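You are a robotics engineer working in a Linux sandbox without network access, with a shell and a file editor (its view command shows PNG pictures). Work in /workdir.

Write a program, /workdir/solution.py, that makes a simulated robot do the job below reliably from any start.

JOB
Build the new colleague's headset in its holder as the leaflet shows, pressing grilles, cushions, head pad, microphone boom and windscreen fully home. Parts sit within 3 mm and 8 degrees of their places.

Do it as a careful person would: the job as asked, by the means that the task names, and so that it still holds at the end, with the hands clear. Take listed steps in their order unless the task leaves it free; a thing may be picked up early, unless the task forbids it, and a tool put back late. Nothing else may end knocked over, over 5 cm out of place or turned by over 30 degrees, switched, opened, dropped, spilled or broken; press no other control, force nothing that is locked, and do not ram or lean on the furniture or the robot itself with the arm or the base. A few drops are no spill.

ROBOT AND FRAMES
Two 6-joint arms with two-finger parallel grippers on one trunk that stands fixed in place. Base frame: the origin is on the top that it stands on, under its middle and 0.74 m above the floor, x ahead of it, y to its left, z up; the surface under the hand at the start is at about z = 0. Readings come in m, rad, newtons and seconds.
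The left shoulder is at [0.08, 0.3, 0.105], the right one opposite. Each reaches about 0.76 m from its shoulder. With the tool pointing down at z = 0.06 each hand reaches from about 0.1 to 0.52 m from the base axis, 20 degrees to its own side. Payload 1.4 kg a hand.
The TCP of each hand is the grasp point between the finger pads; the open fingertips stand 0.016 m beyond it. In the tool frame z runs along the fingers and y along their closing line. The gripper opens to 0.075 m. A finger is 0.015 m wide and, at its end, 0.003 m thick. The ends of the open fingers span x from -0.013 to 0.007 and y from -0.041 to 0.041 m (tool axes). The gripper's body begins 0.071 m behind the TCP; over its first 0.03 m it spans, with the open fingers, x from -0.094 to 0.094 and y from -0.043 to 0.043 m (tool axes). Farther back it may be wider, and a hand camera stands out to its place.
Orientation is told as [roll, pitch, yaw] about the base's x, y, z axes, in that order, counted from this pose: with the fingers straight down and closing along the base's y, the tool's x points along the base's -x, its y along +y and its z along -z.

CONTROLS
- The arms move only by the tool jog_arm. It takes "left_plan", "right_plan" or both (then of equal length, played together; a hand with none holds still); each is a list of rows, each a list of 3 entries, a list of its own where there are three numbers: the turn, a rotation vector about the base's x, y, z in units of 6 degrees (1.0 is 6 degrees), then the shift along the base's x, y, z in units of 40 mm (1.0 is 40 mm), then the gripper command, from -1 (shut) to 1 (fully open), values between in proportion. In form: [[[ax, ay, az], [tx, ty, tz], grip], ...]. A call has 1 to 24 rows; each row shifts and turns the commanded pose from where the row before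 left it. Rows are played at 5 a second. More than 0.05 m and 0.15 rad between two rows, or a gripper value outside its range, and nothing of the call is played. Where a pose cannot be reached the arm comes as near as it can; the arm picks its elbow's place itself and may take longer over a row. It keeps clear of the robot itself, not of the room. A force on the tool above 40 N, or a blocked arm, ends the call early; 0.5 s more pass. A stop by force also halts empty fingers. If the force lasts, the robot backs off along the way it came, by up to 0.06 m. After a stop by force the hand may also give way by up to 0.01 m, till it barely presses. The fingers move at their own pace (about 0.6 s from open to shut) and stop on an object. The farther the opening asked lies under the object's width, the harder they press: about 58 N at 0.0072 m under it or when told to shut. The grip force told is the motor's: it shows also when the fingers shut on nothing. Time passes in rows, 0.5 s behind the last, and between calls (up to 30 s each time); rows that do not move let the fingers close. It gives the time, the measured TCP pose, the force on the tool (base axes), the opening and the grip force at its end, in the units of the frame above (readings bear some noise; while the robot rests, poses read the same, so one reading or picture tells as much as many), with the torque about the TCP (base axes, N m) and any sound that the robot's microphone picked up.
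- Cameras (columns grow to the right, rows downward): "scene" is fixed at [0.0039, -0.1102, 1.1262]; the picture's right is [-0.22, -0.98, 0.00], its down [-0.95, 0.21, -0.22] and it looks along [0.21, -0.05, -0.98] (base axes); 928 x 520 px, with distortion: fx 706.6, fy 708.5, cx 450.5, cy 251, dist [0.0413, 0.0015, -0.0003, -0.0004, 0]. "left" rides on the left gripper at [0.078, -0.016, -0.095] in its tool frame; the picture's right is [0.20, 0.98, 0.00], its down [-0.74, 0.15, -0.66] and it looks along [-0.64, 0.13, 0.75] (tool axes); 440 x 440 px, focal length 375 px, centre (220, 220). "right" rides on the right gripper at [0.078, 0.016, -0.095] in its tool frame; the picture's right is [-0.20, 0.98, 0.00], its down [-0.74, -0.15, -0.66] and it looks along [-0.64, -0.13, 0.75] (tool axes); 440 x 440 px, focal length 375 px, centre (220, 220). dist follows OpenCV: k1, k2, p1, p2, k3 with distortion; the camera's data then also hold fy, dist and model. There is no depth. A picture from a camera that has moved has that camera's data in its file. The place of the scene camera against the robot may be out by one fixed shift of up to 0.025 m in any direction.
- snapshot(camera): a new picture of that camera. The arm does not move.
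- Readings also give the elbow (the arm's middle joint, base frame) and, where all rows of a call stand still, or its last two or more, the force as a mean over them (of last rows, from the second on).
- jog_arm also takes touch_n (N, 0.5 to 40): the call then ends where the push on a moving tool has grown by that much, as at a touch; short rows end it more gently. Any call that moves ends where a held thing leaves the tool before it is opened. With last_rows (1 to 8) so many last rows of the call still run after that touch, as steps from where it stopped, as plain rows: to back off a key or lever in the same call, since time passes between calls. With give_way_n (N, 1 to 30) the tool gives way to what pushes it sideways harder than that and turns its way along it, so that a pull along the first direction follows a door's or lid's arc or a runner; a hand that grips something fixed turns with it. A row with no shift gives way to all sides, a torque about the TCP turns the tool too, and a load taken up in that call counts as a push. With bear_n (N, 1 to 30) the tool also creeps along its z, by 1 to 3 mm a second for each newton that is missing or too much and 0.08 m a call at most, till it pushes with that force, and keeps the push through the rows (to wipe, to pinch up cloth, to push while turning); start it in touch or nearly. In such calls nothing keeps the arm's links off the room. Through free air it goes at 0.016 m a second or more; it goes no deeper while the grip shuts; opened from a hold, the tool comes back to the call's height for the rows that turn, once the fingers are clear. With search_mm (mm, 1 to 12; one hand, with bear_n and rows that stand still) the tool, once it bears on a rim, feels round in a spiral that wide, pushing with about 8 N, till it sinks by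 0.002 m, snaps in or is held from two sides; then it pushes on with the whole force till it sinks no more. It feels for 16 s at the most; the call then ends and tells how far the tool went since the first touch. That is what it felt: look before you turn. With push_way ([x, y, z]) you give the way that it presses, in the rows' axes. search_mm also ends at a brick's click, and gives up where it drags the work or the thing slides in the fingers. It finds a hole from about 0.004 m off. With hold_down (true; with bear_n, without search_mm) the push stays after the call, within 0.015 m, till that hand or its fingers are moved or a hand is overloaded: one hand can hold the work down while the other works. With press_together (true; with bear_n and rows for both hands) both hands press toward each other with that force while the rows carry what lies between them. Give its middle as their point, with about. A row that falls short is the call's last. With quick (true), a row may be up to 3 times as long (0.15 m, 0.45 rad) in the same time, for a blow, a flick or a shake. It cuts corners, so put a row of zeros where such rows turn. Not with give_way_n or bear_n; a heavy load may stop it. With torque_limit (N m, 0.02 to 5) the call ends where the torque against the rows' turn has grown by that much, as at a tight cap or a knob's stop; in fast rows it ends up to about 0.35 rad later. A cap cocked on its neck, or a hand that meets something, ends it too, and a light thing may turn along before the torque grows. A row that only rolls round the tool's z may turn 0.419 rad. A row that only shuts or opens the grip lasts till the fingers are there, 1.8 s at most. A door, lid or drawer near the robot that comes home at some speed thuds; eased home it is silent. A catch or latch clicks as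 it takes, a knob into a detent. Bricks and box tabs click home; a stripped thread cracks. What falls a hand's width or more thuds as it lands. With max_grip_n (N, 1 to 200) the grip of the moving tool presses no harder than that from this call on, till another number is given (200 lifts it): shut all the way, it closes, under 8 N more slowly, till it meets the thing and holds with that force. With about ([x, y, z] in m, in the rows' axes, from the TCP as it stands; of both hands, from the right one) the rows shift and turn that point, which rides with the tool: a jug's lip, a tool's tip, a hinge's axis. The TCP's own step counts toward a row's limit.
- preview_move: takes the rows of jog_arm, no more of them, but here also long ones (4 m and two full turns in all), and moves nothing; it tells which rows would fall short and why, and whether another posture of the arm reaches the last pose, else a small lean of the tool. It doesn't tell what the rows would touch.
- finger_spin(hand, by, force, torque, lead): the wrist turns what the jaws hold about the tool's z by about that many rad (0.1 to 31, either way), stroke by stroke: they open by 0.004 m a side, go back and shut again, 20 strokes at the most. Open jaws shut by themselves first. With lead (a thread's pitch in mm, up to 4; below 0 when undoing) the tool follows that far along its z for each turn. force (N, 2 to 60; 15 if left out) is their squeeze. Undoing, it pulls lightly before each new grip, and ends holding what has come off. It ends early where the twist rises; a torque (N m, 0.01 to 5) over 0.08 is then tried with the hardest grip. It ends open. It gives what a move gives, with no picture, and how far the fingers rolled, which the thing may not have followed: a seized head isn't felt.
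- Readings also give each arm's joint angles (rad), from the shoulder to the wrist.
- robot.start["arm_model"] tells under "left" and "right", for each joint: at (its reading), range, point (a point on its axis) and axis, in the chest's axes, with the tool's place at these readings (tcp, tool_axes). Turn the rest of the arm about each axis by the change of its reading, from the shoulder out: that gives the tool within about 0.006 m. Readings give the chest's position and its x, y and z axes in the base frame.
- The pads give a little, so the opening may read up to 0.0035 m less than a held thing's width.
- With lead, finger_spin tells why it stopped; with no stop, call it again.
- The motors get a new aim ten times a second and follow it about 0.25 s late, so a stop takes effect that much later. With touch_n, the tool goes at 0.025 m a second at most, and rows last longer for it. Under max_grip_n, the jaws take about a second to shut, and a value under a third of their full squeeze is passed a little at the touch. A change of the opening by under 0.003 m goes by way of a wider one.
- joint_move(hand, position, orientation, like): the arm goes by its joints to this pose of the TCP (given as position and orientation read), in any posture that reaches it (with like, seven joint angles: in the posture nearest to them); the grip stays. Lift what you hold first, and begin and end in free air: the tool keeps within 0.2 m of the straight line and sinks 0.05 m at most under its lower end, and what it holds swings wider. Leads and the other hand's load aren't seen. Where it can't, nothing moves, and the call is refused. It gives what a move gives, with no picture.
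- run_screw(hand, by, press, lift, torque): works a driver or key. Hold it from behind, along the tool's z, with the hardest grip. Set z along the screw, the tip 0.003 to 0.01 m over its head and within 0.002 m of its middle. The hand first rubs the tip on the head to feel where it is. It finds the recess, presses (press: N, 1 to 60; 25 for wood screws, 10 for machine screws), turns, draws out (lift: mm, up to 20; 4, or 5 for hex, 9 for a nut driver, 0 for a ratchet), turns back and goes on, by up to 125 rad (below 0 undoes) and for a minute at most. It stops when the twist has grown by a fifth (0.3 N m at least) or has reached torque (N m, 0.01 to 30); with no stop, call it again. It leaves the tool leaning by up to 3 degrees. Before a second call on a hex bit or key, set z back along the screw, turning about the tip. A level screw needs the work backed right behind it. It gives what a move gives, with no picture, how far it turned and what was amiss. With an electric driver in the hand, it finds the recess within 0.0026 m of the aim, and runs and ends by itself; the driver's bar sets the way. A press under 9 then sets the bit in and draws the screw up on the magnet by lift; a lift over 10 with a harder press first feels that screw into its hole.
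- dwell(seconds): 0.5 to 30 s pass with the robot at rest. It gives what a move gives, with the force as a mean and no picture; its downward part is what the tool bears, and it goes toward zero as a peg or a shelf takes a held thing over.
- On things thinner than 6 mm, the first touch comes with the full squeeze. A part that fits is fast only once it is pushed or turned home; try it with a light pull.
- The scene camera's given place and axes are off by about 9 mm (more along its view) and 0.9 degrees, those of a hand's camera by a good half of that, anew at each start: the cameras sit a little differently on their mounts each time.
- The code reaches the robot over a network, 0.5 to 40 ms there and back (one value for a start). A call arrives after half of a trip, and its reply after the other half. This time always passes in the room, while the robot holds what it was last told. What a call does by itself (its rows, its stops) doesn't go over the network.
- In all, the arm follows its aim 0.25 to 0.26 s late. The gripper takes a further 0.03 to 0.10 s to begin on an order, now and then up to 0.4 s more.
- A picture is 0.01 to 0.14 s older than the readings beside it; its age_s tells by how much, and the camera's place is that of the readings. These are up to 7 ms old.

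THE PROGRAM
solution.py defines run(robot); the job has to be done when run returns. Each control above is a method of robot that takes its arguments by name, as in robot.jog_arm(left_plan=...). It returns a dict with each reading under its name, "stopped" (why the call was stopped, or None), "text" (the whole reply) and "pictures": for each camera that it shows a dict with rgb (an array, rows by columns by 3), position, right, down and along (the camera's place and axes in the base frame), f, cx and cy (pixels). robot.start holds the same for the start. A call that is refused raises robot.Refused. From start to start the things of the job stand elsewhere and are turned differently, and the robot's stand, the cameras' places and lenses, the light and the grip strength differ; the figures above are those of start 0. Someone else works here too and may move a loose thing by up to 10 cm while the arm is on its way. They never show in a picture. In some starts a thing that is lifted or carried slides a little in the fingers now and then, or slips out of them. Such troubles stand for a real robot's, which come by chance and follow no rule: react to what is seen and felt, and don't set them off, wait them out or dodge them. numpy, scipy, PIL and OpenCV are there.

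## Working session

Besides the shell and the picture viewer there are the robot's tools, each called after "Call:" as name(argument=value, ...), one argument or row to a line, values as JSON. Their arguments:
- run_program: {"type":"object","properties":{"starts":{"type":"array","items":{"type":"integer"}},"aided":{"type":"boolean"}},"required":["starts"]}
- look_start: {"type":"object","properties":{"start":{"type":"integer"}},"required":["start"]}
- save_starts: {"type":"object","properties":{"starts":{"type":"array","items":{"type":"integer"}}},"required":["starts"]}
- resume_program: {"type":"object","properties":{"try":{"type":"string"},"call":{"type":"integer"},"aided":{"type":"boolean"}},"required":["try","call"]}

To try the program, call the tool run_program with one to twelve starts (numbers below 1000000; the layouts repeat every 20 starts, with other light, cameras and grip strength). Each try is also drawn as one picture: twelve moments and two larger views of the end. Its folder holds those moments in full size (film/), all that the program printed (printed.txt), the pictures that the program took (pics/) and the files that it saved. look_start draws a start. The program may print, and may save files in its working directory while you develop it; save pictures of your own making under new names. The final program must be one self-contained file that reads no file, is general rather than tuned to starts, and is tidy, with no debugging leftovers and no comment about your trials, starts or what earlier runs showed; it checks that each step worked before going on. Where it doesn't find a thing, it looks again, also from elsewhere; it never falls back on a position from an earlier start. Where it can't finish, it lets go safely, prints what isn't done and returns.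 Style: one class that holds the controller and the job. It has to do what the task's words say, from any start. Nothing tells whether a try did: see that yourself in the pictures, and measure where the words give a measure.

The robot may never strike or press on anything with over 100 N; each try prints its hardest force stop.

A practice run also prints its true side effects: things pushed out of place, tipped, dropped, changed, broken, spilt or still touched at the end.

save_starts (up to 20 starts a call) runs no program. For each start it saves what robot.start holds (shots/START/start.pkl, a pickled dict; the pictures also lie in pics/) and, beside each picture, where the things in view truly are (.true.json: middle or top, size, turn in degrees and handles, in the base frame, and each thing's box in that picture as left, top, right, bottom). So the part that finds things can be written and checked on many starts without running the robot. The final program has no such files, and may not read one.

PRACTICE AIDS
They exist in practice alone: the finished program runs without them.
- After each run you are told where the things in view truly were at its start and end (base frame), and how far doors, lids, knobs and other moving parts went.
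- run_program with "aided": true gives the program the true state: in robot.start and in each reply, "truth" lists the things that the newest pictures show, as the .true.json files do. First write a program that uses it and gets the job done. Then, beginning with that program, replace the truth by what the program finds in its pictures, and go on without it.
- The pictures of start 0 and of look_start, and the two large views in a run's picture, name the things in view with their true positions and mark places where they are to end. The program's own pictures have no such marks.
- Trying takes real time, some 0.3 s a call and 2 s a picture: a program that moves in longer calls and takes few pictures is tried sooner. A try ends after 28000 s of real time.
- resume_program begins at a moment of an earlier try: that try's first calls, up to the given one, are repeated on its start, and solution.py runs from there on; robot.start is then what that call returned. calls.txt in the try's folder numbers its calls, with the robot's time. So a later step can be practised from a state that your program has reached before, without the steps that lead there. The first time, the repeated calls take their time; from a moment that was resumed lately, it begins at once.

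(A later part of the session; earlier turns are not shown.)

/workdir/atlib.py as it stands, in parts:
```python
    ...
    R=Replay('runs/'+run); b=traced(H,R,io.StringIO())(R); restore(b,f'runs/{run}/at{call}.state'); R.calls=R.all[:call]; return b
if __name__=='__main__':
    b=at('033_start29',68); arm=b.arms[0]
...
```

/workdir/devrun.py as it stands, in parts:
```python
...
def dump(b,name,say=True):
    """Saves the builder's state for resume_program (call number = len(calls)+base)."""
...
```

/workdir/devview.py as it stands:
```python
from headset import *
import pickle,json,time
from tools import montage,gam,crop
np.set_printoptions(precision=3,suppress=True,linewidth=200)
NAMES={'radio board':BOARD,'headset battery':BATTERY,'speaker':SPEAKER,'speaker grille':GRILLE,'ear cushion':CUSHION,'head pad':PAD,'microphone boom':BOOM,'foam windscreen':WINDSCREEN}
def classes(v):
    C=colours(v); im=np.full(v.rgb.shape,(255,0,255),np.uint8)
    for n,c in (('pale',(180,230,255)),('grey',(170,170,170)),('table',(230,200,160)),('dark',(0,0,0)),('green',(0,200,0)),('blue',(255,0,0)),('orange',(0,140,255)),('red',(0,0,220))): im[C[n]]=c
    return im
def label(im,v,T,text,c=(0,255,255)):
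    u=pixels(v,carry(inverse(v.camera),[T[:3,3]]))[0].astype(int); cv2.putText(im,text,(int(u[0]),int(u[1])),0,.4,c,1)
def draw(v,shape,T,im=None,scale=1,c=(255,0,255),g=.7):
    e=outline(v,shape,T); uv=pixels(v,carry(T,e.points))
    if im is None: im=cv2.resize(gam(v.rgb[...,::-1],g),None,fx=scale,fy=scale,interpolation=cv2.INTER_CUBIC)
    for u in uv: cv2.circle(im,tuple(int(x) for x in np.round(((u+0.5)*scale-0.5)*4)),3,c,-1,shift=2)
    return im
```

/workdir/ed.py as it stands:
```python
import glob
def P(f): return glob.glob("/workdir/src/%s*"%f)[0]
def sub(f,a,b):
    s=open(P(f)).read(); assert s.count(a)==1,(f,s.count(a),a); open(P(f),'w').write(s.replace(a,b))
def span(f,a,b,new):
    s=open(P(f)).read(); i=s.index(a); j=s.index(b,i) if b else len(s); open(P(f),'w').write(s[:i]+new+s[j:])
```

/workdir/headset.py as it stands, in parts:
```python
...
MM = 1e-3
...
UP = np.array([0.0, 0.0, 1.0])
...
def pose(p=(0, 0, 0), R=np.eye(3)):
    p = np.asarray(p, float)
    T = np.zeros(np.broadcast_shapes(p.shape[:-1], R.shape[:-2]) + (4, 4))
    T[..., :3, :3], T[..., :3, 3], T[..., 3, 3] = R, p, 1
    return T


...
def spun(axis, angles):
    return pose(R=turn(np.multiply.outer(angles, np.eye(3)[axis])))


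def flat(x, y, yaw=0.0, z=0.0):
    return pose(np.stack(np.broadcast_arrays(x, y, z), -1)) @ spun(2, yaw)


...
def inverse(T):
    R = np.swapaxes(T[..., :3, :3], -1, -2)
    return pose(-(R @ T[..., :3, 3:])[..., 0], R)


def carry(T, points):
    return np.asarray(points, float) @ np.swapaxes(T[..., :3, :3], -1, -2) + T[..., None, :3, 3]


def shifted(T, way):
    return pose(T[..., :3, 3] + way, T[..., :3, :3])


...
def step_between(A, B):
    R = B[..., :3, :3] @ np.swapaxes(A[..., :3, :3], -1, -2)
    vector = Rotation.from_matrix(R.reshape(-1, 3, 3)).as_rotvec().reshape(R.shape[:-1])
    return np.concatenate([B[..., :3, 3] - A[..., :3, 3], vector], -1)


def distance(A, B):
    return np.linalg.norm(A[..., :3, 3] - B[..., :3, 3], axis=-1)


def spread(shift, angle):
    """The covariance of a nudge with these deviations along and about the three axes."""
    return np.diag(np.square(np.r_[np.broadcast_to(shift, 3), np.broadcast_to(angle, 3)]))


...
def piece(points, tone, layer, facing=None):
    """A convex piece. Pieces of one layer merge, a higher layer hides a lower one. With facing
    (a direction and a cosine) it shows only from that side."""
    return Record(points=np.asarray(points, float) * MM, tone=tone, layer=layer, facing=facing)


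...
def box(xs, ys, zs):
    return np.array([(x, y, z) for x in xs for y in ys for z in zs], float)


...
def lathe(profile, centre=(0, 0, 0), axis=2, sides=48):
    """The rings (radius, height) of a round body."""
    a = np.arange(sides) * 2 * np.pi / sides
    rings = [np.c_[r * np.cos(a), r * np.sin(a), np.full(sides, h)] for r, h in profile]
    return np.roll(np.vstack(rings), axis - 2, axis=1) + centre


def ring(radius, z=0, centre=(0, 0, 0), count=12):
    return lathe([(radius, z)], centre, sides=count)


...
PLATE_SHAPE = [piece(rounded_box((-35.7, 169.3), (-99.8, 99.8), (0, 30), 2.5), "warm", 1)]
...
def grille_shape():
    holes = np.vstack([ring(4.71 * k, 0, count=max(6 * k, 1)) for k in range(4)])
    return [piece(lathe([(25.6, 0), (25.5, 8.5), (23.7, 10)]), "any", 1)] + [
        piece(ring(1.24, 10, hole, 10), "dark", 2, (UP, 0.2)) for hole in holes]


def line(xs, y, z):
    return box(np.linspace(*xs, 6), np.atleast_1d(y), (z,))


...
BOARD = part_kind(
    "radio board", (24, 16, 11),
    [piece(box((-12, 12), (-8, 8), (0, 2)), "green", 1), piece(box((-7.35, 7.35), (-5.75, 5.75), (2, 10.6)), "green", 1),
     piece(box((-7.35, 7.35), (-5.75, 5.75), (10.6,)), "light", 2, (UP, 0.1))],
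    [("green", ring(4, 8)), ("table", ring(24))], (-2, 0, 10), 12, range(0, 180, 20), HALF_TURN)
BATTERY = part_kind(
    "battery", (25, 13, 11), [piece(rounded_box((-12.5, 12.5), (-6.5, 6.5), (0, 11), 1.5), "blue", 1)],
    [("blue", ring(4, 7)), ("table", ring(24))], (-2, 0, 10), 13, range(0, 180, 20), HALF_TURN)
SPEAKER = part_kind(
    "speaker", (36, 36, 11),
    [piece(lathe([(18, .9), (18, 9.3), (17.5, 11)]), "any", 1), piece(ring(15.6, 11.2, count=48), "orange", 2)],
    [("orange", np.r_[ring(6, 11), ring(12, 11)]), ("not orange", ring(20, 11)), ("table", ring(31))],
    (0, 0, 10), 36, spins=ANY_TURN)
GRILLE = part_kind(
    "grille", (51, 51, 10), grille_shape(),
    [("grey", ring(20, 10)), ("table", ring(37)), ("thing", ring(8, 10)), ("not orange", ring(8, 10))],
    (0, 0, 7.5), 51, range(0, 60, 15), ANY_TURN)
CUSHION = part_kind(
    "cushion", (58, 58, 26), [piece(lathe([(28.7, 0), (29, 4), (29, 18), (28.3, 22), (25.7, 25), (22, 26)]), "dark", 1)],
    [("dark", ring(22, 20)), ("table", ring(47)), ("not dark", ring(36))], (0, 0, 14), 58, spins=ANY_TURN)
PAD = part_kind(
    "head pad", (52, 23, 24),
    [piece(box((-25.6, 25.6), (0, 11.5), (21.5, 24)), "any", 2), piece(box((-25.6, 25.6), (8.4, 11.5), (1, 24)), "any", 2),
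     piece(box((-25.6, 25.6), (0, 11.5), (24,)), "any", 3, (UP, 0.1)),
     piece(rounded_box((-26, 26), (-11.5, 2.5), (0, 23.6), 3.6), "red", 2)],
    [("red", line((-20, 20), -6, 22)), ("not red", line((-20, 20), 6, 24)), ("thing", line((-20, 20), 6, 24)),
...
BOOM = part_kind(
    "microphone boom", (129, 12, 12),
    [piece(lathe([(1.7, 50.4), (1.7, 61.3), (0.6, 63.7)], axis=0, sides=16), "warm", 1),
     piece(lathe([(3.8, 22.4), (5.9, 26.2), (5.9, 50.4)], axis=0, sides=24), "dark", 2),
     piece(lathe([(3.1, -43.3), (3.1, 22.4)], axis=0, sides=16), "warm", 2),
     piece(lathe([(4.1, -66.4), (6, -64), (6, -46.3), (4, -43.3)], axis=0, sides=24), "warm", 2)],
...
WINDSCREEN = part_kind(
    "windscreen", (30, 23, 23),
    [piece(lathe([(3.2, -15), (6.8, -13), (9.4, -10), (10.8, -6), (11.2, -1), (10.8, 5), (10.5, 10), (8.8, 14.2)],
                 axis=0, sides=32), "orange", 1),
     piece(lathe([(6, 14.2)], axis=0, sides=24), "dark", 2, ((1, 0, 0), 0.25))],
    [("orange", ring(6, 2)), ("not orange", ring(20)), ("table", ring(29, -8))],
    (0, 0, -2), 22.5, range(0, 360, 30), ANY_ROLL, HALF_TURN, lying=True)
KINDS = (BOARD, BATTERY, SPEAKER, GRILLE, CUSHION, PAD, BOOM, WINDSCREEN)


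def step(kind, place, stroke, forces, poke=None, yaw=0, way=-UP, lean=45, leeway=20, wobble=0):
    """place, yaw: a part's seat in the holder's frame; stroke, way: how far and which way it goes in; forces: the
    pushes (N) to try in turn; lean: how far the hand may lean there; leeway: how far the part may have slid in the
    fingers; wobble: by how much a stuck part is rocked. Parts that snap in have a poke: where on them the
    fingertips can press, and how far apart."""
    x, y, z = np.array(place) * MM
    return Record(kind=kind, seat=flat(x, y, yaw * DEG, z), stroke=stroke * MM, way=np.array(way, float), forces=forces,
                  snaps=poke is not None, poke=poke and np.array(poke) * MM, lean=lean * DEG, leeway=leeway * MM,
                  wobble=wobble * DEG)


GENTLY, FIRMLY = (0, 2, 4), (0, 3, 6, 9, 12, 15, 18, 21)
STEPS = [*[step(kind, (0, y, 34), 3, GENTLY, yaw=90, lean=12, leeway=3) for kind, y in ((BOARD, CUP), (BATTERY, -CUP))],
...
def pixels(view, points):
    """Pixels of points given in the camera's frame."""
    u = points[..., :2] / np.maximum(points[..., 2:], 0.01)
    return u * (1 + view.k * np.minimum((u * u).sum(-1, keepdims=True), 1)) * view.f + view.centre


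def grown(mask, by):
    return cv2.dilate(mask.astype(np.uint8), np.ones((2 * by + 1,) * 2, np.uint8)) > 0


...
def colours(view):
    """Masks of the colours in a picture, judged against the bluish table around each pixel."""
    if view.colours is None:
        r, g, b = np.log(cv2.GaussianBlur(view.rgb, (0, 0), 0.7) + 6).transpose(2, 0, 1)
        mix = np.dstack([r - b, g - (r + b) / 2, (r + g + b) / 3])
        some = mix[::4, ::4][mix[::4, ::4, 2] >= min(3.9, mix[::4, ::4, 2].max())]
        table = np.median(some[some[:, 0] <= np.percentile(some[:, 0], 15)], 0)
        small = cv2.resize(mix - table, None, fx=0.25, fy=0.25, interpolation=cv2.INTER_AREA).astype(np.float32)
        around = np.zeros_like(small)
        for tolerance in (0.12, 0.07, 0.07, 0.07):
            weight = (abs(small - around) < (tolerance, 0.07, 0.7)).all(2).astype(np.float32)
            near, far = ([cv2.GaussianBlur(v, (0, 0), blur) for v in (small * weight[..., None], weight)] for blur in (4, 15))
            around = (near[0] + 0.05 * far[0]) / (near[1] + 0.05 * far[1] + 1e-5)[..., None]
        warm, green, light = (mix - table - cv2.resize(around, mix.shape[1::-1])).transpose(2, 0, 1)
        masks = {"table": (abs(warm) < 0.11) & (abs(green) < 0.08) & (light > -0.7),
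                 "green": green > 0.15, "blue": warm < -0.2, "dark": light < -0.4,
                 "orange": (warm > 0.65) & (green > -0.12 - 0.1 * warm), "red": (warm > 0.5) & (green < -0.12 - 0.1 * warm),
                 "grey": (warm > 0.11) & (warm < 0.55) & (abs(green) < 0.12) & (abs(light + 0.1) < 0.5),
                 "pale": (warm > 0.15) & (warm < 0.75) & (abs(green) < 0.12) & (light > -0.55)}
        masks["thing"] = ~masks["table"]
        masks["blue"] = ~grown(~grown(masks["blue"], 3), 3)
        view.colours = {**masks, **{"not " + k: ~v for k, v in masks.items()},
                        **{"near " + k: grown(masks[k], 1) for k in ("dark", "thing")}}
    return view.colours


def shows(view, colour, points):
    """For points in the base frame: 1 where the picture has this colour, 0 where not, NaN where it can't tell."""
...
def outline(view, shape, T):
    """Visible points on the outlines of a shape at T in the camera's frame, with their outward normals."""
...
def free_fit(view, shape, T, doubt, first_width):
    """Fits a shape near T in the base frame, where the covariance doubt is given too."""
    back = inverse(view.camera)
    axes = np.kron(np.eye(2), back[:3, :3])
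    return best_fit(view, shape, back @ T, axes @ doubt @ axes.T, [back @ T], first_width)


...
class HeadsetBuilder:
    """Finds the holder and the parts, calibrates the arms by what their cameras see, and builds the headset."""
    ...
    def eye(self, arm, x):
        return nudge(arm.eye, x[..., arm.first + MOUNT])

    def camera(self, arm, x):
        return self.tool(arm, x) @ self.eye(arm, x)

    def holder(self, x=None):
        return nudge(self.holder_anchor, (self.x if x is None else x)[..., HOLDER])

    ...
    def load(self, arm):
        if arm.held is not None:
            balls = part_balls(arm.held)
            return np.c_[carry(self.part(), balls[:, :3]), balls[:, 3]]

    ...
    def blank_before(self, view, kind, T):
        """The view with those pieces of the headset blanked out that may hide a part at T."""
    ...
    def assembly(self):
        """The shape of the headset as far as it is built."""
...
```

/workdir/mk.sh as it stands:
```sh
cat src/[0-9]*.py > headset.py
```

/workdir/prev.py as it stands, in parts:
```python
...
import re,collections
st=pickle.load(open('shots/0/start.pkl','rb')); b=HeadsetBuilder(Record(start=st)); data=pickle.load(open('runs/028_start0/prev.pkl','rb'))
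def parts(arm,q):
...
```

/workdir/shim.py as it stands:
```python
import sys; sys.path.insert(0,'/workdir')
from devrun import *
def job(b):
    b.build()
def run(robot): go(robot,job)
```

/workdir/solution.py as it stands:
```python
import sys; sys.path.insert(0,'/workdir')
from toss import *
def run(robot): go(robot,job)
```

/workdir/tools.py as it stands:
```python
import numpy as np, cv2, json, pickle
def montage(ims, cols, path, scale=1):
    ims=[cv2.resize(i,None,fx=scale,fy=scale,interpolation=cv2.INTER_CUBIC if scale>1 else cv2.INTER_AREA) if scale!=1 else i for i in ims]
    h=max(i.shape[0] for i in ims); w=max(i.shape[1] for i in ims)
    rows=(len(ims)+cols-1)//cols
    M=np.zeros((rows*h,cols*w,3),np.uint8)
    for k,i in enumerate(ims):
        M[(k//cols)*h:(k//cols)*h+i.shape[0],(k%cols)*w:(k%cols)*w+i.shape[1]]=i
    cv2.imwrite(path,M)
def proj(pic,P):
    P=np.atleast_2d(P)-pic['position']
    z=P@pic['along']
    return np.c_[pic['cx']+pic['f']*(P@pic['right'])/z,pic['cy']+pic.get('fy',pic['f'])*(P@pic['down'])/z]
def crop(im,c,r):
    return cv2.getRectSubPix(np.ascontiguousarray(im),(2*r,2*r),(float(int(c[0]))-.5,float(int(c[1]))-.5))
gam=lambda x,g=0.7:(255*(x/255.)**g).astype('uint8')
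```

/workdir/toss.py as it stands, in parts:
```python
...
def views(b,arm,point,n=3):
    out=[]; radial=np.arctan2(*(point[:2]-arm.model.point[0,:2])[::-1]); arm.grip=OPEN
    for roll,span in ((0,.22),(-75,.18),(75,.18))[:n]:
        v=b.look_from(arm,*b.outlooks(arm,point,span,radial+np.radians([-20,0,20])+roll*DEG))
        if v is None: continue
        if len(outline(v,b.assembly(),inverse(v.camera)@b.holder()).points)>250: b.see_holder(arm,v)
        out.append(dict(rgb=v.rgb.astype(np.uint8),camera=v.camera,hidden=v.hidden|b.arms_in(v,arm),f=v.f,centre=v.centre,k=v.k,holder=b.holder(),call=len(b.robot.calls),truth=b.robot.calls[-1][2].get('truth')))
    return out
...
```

Call:
run_program(
  starts=[0,1,2,11],
  aided=true,
)

```text
start 0: the program ran to its end; ended at 621 s after 425 calls; force stops 0; side effects: none; picture: runs/038_start0/film.png
truly, at the start (base frame, m): radio board middle [0.294, 0.209, 0.006], turned 70.0 degrees; headset battery middle [0.373, -0.406, 0.006], turned 91.0 degrees; speaker middle [0.373, 0.339, 0.006], turned 99.0 degrees; speaker middle [0.272, -0.261, 0.006], turned 34.0 degrees; speaker grille middle [0.101, 0.068, 0.005], turned 65.0 degrees; ear cushion middle [0.139, 0.199, 0.013], turned -45.0 degrees; speaker grille middle [0.243, -0.574, 0.005], turned -105.0 degrees; ear cushion middle [0.135, -0.112, 0.013], turned -117.0 degrees; head pad middle [0.168, -0.237, 0.012], turned -25.0 degrees; microphone boom middle [0.302, 0.12, 0.006], turned 36.0 degrees; foam windscreen middle [0.467, -0.447, 0.011], turned 38.0 degrees; headset frame middle [0.334, -0.1, 0.041], turned -90.0 degrees; leaflet middle [0.567, -0.124, 0.133], turned -88.0 degrees
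truly, at the end (base frame, m): radio board middle [0.268, 0.125, 0.006], turned 85.0 degrees; headset battery middle [0.199, -0.029, 0.006], turned -91.0 degrees; speaker middle [0.107, 0.014, 0.006], turned -57.0 degrees; speaker middle [0.363, 0.08, 0.006], turned -20.0 degrees; speaker grille middle [0.292, -0.023, 0.049], turned 31.0 degrees; ear cushion middle [0.323, 0.283, 0.013], turned -61.0 degrees; speaker grille middle [-0.029, -0.49, 0.005], turned 36.0 degrees; ear cushion middle [0.194, 0.054, 0.013], turned 174.0 degrees; head pad middle [0.311, 0.049, 0.012], turned 80.0 degrees; microphone boom middle [0.367, 0.443, 0.006], turned -17.0 degrees; foam windscreen middle [0.277, -0.054, 0.047], turned 166.0 degrees; headset frame middle [0.334, -0.1, 0.041], turned -90.0 degrees
cpu 40

start 1: the program ran to its end; ended at 834 s after 506 calls; force stops 0; side effects: none; picture: runs/038_start1/film.png
truly, at the start (base frame, m): radio board middle [0.369, 0.24, 0.006], turned -172.0 degrees; headset battery middle [0.117, -0.436, 0.006], turned -67.0 degrees; speaker middle [0.105, -0.049, 0.006], turned -25.0 degrees; speaker middle [0.382, -0.357, 0.006], turned -172.0 degrees; speaker grille middle [0.326, 0.024, 0.005], turned 168.0 degrees; ear cushion middle [0.534, 0.11, 0.013], turned 172.0 degrees; speaker grille middle [0.181, -0.111, 0.005], turned -117.0 degrees; ear cushion middle [0.555, -0.494, 0.013], turned -7.0 degrees; head pad middle [0.214, -0.294, 0.012], turned 150.0 degrees; microphone boom middle [0.269, 0.148, 0.006], turned -2.0 degrees; foam windscreen middle [0.239, -0.469, 0.011], turned -7.0 degrees; headset frame middle [0.334, -0.15, 0.041], turned -90.0 degrees; leaflet middle [0.573, -0.183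, 0.133], turned -88.0 degrees
truly, at the end (base frame, m): radio board middle [0.368, 0.24, 0.006], turned -172.0 degrees; headset battery middle [0.12, 0.01, 0.006], turned -44.0 degrees; speaker middle [0.227, 0.141, 0.006], turned -57.0 degrees; speaker middle [0.285, -0.197, 0.052], turned -109.0 degrees; speaker grille middle [0.191, -0.001, 0.005], turned 7.0 degrees; ear cushion middle [0.288, 0.013, 0.013], turned 130.0 degrees; speaker grille middle [0.194, -0.078, 0.005], turned -111.0 degrees; ear cushion middle [0.193, -0.052, 0.023], turned 161.0 degrees; head pad middle [0.14, -0.18, 0.012], turned -62.0 degrees; microphone boom middle [0.17, 0.047, 0.006], turned -91.0 degrees; foam windscreen middle [0.323, -0.127, 0.041], turned 57.0 degrees; headset frame middle [0.334, -0.15, 0.041], turned -90.0 degrees
no grille was found within reach
cpu 72

start 2: the program ran to its end; ended at 650 s after 443 calls; force stops 0; side effects: headset speaker0 on the floor; picture: runs/038_start2/film.png
truly, at the start (base frame, m): radio board middle [0.455, 0.187, 0.006], turned -35.0 degrees; headset battery middle [0.392, -0.28, 0.006], turned 0.0 degrees; speaker middle [0.31, 0.039, 0.006], turned 45.0 degrees; speaker middle [0.083, -0.499, 0.006], turned -40.0 degrees; speaker grille middle [0.44, 0.078, 0.005], turned -23.0 degrees; ear cushion middle [0.181, 0.213, 0.013], turned 101.0 degrees; speaker grille middle [0.159, -0.099, 0.005], turned 78.0 degrees; ear cushion middle [0.314, -0.351, 0.013], turned -40.0 degrees; head pad middle [0.262, -0.572, 0.012], turned -179.0 degrees; microphone boom middle [0.291, 0.22, 0.006], turned 26.0 degrees; foam windscreen middle [0.411, -0.539, 0.011], turned 0.0 degrees; leaflet middle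 [0.573, -0.284, 0.133], turned -91.0 degrees; headset frame middle [0.334, -0.15, 0.041], turned -90.0 degrees
truly, at the end (base frame, m): radio board middle [0.101, 0.011, 0.006], turned 2.0 degrees; headset battery middle [0.268, 0.075, 0.013], turned 166.0 degrees; speaker middle [0.715, -0.495, -0.734], turned 160.0 degrees; speaker middle [0.32, -0.479, 0.006], turned 138.0 degrees; speaker grille middle [0.157, 0.047, 0.011], turned -126.0 degrees; ear cushion middle [0.181, 0.213, 0.013], turned 101.0 degrees; speaker grille middle [0.344, 0.139, 0.005], turned 122.0 degrees; ear cushion middle [0.216, -0.585, 0.013], turned 151.0 degrees; head pad middle [0.275, -0.356, 0.012], turned -89.0 degrees; microphone boom middle [0.171, 0.06, 0.006], turned 89.0 degrees; foam windscreen middle [0.262, -0.156, 0.041], turned 96.0 degrees; headset frame middle [0.334, -0.151, 0.041], turned -90.0 degrees
cpu 42

start 11: the program ran to its end; ended at 740 s after 463 calls; force stops 0; side effects: none; picture: runs/038_start11/film.png
truly, at the start (base frame, m): radio board middle [0.151, -0.116, 0.006], turned -143.0 degrees; headset battery middle [0.188, -0.3, 0.006], turned 131.0 degrees; speaker middle [0.303, -0.037, 0.006], turned 48.0 degrees; speaker middle [0.355, -0.425, 0.006], turned 65.0 degrees; speaker grille middle [0.25, 0.177, 0.005], turned 153.0 degrees; ear cushion middle [0.113, 0.09, 0.013], turned 57.0 degrees; speaker grille middle [0.164, -0.593, 0.005], turned -121.0 degrees; ear cushion middle [0.237, -0.38, 0.013], turned -47.0 degrees; head pad middle [0.267, -0.49, 0.012], turned 121.0 degrees; microphone boom middle [0.327, 0.165, 0.006], turned 9.0 degrees; foam windscreen middle [0.51, -0.503, 0.011], turned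 29.0 degrees
truly, at the end (base frame, m): radio board middle [0.127, 0.012, 0.006], turned -30.0 degrees; headset battery middle [0.339, -0.194, 0.037], turned 98.0 degrees; speaker middle [0.128, 0.054, 0.006], turned 5.0 degrees; speaker middle [0.282, 0.075, 0.006], turned 98.0 degrees; speaker grille middle [0.348, -0.229, 0.05], turned 173.0 degrees; ear cushion middle [0.323, -0.197, 0.046], turned 29.0 degrees; speaker grille middle [0.164, -0.593, 0.005], turned -121.0 degrees; ear cushion middle [0.378, -0.18, 0.043], turned 67.0 degrees; head pad middle [0.216, -0.026, 0.012], turned -84.0 degrees; microphone boom middle [0.146, -0.017, 0.006], turned 134.0 degrees; foam windscreen middle [0.192, 0.142, 0.011], turned 125.0 degrees; headset frame middle [0.334, -0.2, 0.041], turned -90.0 degrees
no grille was found within reach
cpu 59
```

```bash
cd /workdir && sh mk.sh && cp shim.py solution.py && cat > tosslib.py <<'E'
from devview import *
import glob,os
K={k.name:k for k in KINDS}
def cases(pattern='runs/*/toss.pkl'):
    out=[]
    for f in sorted(glob.glob(pattern)):
        for i,d in enumerate(pickle.load(open(f,'rb'))):
            d['id']='%s.%d'%(f.split('/')[1].replace('_start','/'),i); d['kind']=K[d['kind']]
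            d['views']=[Record(**{**v,'rgb':v['rgb'].astype(np.float32),'colours':None}) for v in d['views']]
            T=[np.array(t['centre']) for v in d['views'] for t in (v.truth or []) if NAMES.get(t['name']) is d['kind']]
            d['true']=min(T,key=lambda c:np.linalg.norm(c-d['point'])) if T else None
            out.append(Record(**d))
    return out
def patch(v,P,half=.05,size=210,label='',im=None,scale=1):
    s=carry(inverse(v.camera),[P])[0]; c=pixels(v,s); k=size/(2*half*v.f[0]/s[2])
    if im is None: im=gam(v.rgb.astype(np.uint8)[...,::-1].copy())
    c=(c+.5)*scale-.5; k/=scale
    im=cv2.warpAffine(im,np.array([[k,0,size/2-k*c[0]],[0,k,size/2-k*c[1]]]),(size,size),flags=cv2.INTER_CUBIC)[::-1,::-1].copy()
    cv2.putText(im,label,(2,12),0,.42,(0,255,255),1); return im
def show(ims,n):
    if os.path.exists('v/a.png'): os.remove('v/a.png')
    montage(ims,n,'v/a.png')
E
cat > t.py <<'E'
from tosslib import *
C=cases(); ims=[]
for c in sorted(C,key=lambda c:KINDS.index(c.kind) if 0 else c.kind.name):
    if c.true is None: print(c.id,c.kind.name,'no truth'); continue
    v=min(c.views,key=lambda v:np.linalg.norm(pixels(v,carry(inverse(v.camera),[c.true])[0])-(220,170)))
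    ims.append(patch(v,c.true,max(.03,c.kind.size[0]*.7),label='%s %s %.0f'%(c.id[4:],'ON' if c.on else '',np.linalg.norm((c.true-c.point)[:2])*1000)))
show(ims,8)
E
python3 t.py
```

```text
(no output)
```

View /workdir/v/a.png

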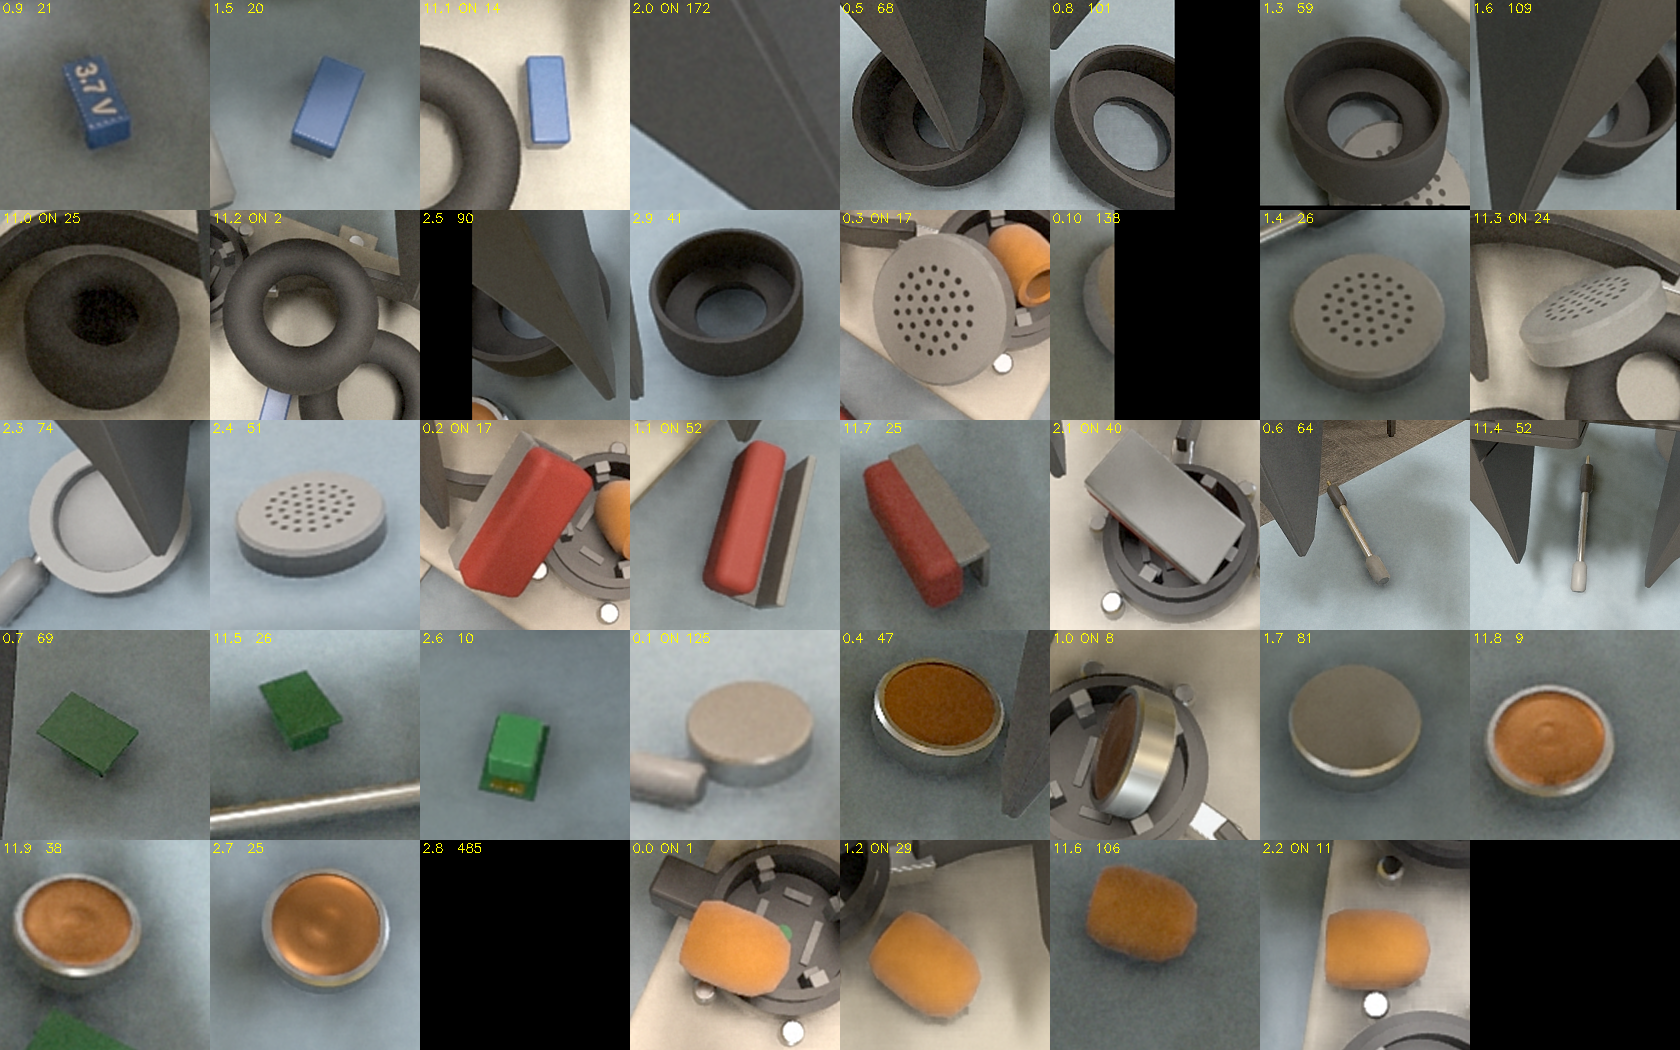

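```bash
cd /workdir
python3 - <<'E'
from ed import *
sub('2','''    return [piece(lathe([(25.6, 0), (25.5, 8.5), (23.7, 10)]), "any", 1)] + [
''','''    return [piece(lathe([(25.6, 0), (25.5, 8.5), (23.7, 10)]), "any", 1), piece(ring(19.5, count=48), "any", 2, (-UP, 0.2))] + [
''')
sub('2','''piece(ring(15.6, 11.2, count=48), "orange", 2)]''','''piece(ring(15.6, 11.2, count=48), "orange", 2, (UP, 0.1))]''')
sub('2','''     piece(box((-7.35, 7.35), (-5.75, 5.75), (10.6,)), "light", 2, (UP, 0.1))],''','''     piece(box((-7.35, 7.35), (-5.75, 5.75), (10.6,)), "light", 2, (UP, 0.1)),
     piece(box((-12, 12), (-8, 8), (0,)), "any", 2, (-UP, 0.1))],''')
sub('2','''    "cushion", (58, 58, 26), [piece(lathe([(28.7, 0), (29, 4), (29, 18), (28.3, 22), (25.7, 25), (22, 26)]), "dark", 1)],''',
'''    "cushion", (58, 58, 26),
    [piece(lathe([(28.7, 0), (29, 4), (29, 18), (28.3, 22), (25.7, 25), (22, 26)]), "dark", 1),
     piece(ring(26, count=48), "any", 2, (-UP, 0.2))],''')
sub('2','''KINDS = (BOARD, BATTERY, SPEAKER, GRILLE, CUSHION, PAD, BOOM, WINDSCREEN)
''','''KINDS = (BOARD, BATTERY, SPEAKER, GRILLE, CUSHION, PAD, BOOM, WINDSCREEN)

# What tells how a part lies: the colours at points on it, and the way that these face (None: every way).
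BOARD.faces = [("green", ring(3, 5), None)]
BATTERY.faces = [("blue", line((-8, 8), 0, 5.5), None), ("not plain", line((-8, 8), 0, 11), UP), ("plain", line((-8, 8), 0, 0), -UP),
                 *[("plain", line((-8, 8), 6.5 * k, 5.5), (0, k, 0)) for k in (-1, 1)]]
SPEAKER.faces = [("thing", ring(12, 5), None), ("orange", ring(10, 11), UP), ("not orange", ring(10), -UP)]
GRILLE.faces = [("thing", ring(18, 5), None), ("not dark", ring(21, 10), UP), ("not dark", ring(22), -UP),
                ("not orange", ring(8, 5), None)]
CUSHION.faces = [("dark", ring(22, 13), None)]
PAD.faces = [("red", line((-20, 20), -11.5, 12), (0, -1, 0)), ("not red", line((-20, 20), 11.5, 12), (0, 1, 0)),
             ("red", line((-20, 20), -5, 24), UP), ("not red", line((-20, 20), 6, 24), UP), ("red", line((-20, 20), -5, 0), -UP)]
BOOM.faces = [("dark", line((29, 47), 0, 0), None), ("not dark", line((-60, -48), 0, 0), None)]
WINDSCREEN.faces = [("orange", line((-8, 8), 0, 0), None)]
''')
sub('3','''        masks["thing"] = ~masks["table"]
''','''        masks["thing"], masks["plain"] = ~masks["table"], ~grown(~masks["blue"], 2)
''')
s=open(P('3')).read()
s+='''

# ---------------------------------------------------------------- parts that lie anyhow

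def edge_map(view, known):
    """By the direction of its normal (in eight steps) and by pixel: whether an edge runs near, other than known ones."""
    rgb = cv2.GaussianBlur(view.rgb, (0, 0), 0.8)
    dy, dx = np.gradient(rgb, axis=(0, 1)) / (rgb.mean(2, keepdims=True) + 25)
    slope = ((dx + 1j * dy) ** 2).sum(2)
    worth = abs(slope) / (abs(slope) + 0.06 ** 2) * ~known
    maps = [cv2.blur(cv2.dilate(worth * np.maximum(np.cos(np.angle(slope) - k * np.pi / 4), 0) ** 3, np.ones((6, 6))), (3, 3))
            for k in range(8)]
    return np.pad(np.where(view.hidden, 0.4, maps), ((0, 0), (1, 1), (1, 1)), constant_values=0.4)


def attitudes(kind):
    """Turns about a part's middle: those that give its outline all its looks, and those that leave these much the same."""
    pitch = min(15, 0.5 / kind.size[0])
    axes = np.vstack([spun(2, np.linspace(0, np.pi * (2 if rise else 1), 1 + int((360 if rise else 180) * np.cos(rise) / pitch),
                                          endpoint=False)) @ spun(1, -rise) for rise in np.radians(np.arange(0, 91, pitch))])
    if kind.round or kind.lying:
        return axes @ spun(1, np.pi / 2 * kind.round), spun(1, np.radians([0, 180]))
    return ((axes[:, None] @ spun(0, np.radians([0, 30, 60]))).reshape(-1, 4, 4),
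            (spun(0, np.radians([0, 90, 180, 270]))))


def rough_poses(views, kind, cells):
    """Poses of a part's middle, at some of these cells, whose outline lies on edges in all views; the best first."""
    hull = [piece(carry(inverse(kind.middle), np.vstack([p.points for p in kind.shape])) / MM, "any", 1)]
    turns, found = attitudes(kind)[0], []
    scores = np.ones((len(turns), len(cells)), np.float32)
    for view in views:
        back, bare = inverse(view.camera), Record(**{**vars(view), "hidden": np.zeros_like(view.hidden)})
        seen = carry(back, cells).astype(np.float32)
        middle = seen[np.isfinite(shows(view, "table", cells))].mean(0)
        for score, R in zip(scores, back[:3, :3] @ turns[:, :3, :3]):
            edge = outline(bare, hull, pose(middle, R))
            some = np.linspace(0, len(edge.points), 20 * (len(edge.points) > 0), endpoint=False).astype(int)
            way = np.round(np.arctan2(*edge.normal[some].T[::-1]) * 8 / np.pi).astype(int) % 8
            uv = np.clip(pixels(view, seen[:, None] + np.float32(edge.points[some] @ R.T)) + 1.5, 0, len(view.rgb) + 1).astype(int)
            score *= view.edges[way, uv[..., 1], uv[..., 0]].sum(1) / 20 + 0.1
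    best = np.argpartition(-scores, min(400, scores.size - 1), None)[:400]
    for turn_number, cell in zip(*np.unravel_index(best[(-scores.flat[best]).argsort()], scores.shape)):
        T = shifted(turns[turn_number], cells[cell])
        near = [other for other in found if distance(T, other) < 0.015]
        if len(near) < 3 and all(np.linalg.norm(step_between(T, other) * (60, 60, 60, 2, 2, 2)) > 1 for other in near):
            found.append(T)
    return found


def likeness(view, kind, T):
    """The share of the points on a part at T that show their due colours, on the face where it is least."""
    shares = [1.0]
    for colour, points, facing in kind.faces:
        points = carry(T, points * MM)
        toward = view.camera[:3, 3] - points.mean(0)
        if facing is None or T[:3, :3] @ facing @ toward > 0.4 * np.linalg.norm(toward):
            shares.append(np.nan_to_num(shows(view, colour, points), nan=0.8).mean())
    return min(shares)


def fit_in_views(views, kind, T):
    """Fits a part near T to several views at once. Its score tells how well outline and colours agree."""
    for width in (6, 3):
        doubt, fits = spread(0.0007 * width, 0.03 * width), []
        for view in views:
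            fits.append(free_fit(view, kind.shape, T, doubt, width))
            axes = np.kron(np.eye(2), view.camera[:3, :3])
            doubt = np.linalg.inv(np.linalg.inv(doubt) + axes @ fits[-1].information @ axes.T) + spread(0.0015, 0.02)
            T = view.camera @ fits[-1].pose
    shares = [(f.support, likeness(view, kind, view.camera @ f.pose)) for f, view in zip(fits, views)]
    support, colour = np.average(shares, 0, [f.count + 10 for f in fits])
    return Record(kind=kind, pose=T, score=support * (0.2 + 0.8 * colour), sure=True, shares=shares)
'''
open(P('3'),'w').write(s)
E
sh mk.sh; cat > loc.py <<'E'
from tosslib import *
import sys
st=pickle.load(open('shots/0/start.pkl','rb'))
def locate(b,kind,point,views):
    for v in views:
        edge=outline(v,PLATE_SHAPE+b.assembly(),inverse(v.camera)@b.holder()); known=np.zeros(v.hidden.shape,bool)
        known[tuple(np.int32(np.round(pixels(v,carry(inverse(v.camera)@b.holder(),edge.points)))).T[::-1])]=True
        v.edges=edge_map(v,grown(known,2))
    pitch=np.clip(kind.size[0]/8,.003,.005)
    cells=box(*[np.arange(-.13,.13,pitch)]*2,np.arange(.005,.085,pitch))+point*(1,1,0)
    x,y,z=carry(inverse(b.holder()),cells).T; out=np.hypot(np.maximum(abs(x-.067)-.103,0),np.maximum(abs(y)-.1,0))
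    cells=cells[(z<kind.size[0]/2+.003+np.where(out<.02,.05,0))&((out>.004)|(z>.034))]
    r=kind.size[1]*.38
    colour='thing' if kind is PAD else kind.faces[0][0]
    sh=np.array([shows(v,colour,cells[:,None]+ring(r,count=6)@v.camera[:3,:3].T) for v in views])
    n=np.isfinite(sh).mean(2); share=np.nansum(sh,(0,2))/(np.isfinite(sh).sum((0,2))+1)
    cells=cells[(n.sum(0)>1.3)&(share>.6)]
    t=time.process_time()
    if not len(cells): return []
    R=rough_poses(views,kind,cells)[:8]; t1=time.process_time()
    F=[fit_in_views([b.blank_before(v,kind,T@inverse(kind.middle)) for v in views],kind,T@fl@inverse(kind.middle)) for T in R for fl in attitudes(kind)[1]]
    b.info='cells %d turns %d t %.0f+%.0f'%(len(cells),len(attitudes(kind)[0]),t1-t,time.process_time()-t1)
    return sorted(F,key=lambda f:-f.score)
def builder(c):
    b=HeadsetBuilder(Record(start=st)); b.holder_anchor=c.views[-1].holder; b.leaflet=c.leaflet; b.info=''
    for v in c.views: v.camera=b.holder_anchor@inverse(v.holder)@v.camera
    return b
if __name__=='__main__':
    C=cases(); k=int(sys.argv[1]); res={}
    for c in C[k::2]:
        if len(sys.argv)>2 and not any(a in c.kind.name or a==c.id[4:] for a in sys.argv[2:]): continue
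        b=builder(c); F=locate(b,c.kind,c.point,c.views); res[c.id]=[{**vars(f),'kind':0} for f in F]
        mid=lambda f:(f.pose@c.kind.middle)[:3,3]
        other=[f for f in F if np.linalg.norm(mid(f)-mid(F[0]))>.015]; alt=[f for f in F if f not in other and f.pose[:3,2]@F[0].pose[:3,2]<.8]
        print(c.id[4:],c.kind.name[:7],'ON' if c.on else '',b.info,*(['| %.2f err %.0f up %.2f alt %.2f other %.2f'%(F[0].score,np.linalg.norm(mid(F[0])-c.true)*1000,F[0].pose[2,2],alt[0].score if alt else 0,other[0].score if other else 0)] if F else []),flush=True)
    pickle.dump(res,open('/tmp/loc%d.pkl'%k,'wb'))
E
export OMP_NUM_THREADS=1; (python3 loc.py 0 > /tmp/l0 2>&1 & python3 loc.py 1 > /tmp/l1 2>&1; wait); cat /tmp/l0 /tmp/l1 | sort -k2,2 | cut -c1-150
```

```text
                                                                                        ^^^^^^^^^^^^^^
                                                                                        ^^^^^^^^^^^^^^
  File "/workdir/loc.py", line 34, in <module>
  File "/workdir/loc.py", line 34, in <module>
Traceback (most recent call last):
Traceback (most recent call last):
ValueError: The truth value of an array with more than one element is ambiguous. Use a.any() or a.all()
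ValueError: The truth value of an array with more than one element is ambiguous. Use a.any() or a.all()
    other=[f for f in F if np.linalg.norm(mid(f)-mid(F[0]))>.015]; alt=[f for f in F if f not in other and f.pose[:3,2]@F[0].pose[:3,2]<.8]
    other=[f for f in F if np.linalg.norm(mid(f)-mid(F[0]))>.015]; alt=[f for f in F if f not in other and f.pose[:3,2]@F[0].pose[:3,2]<.8]
```

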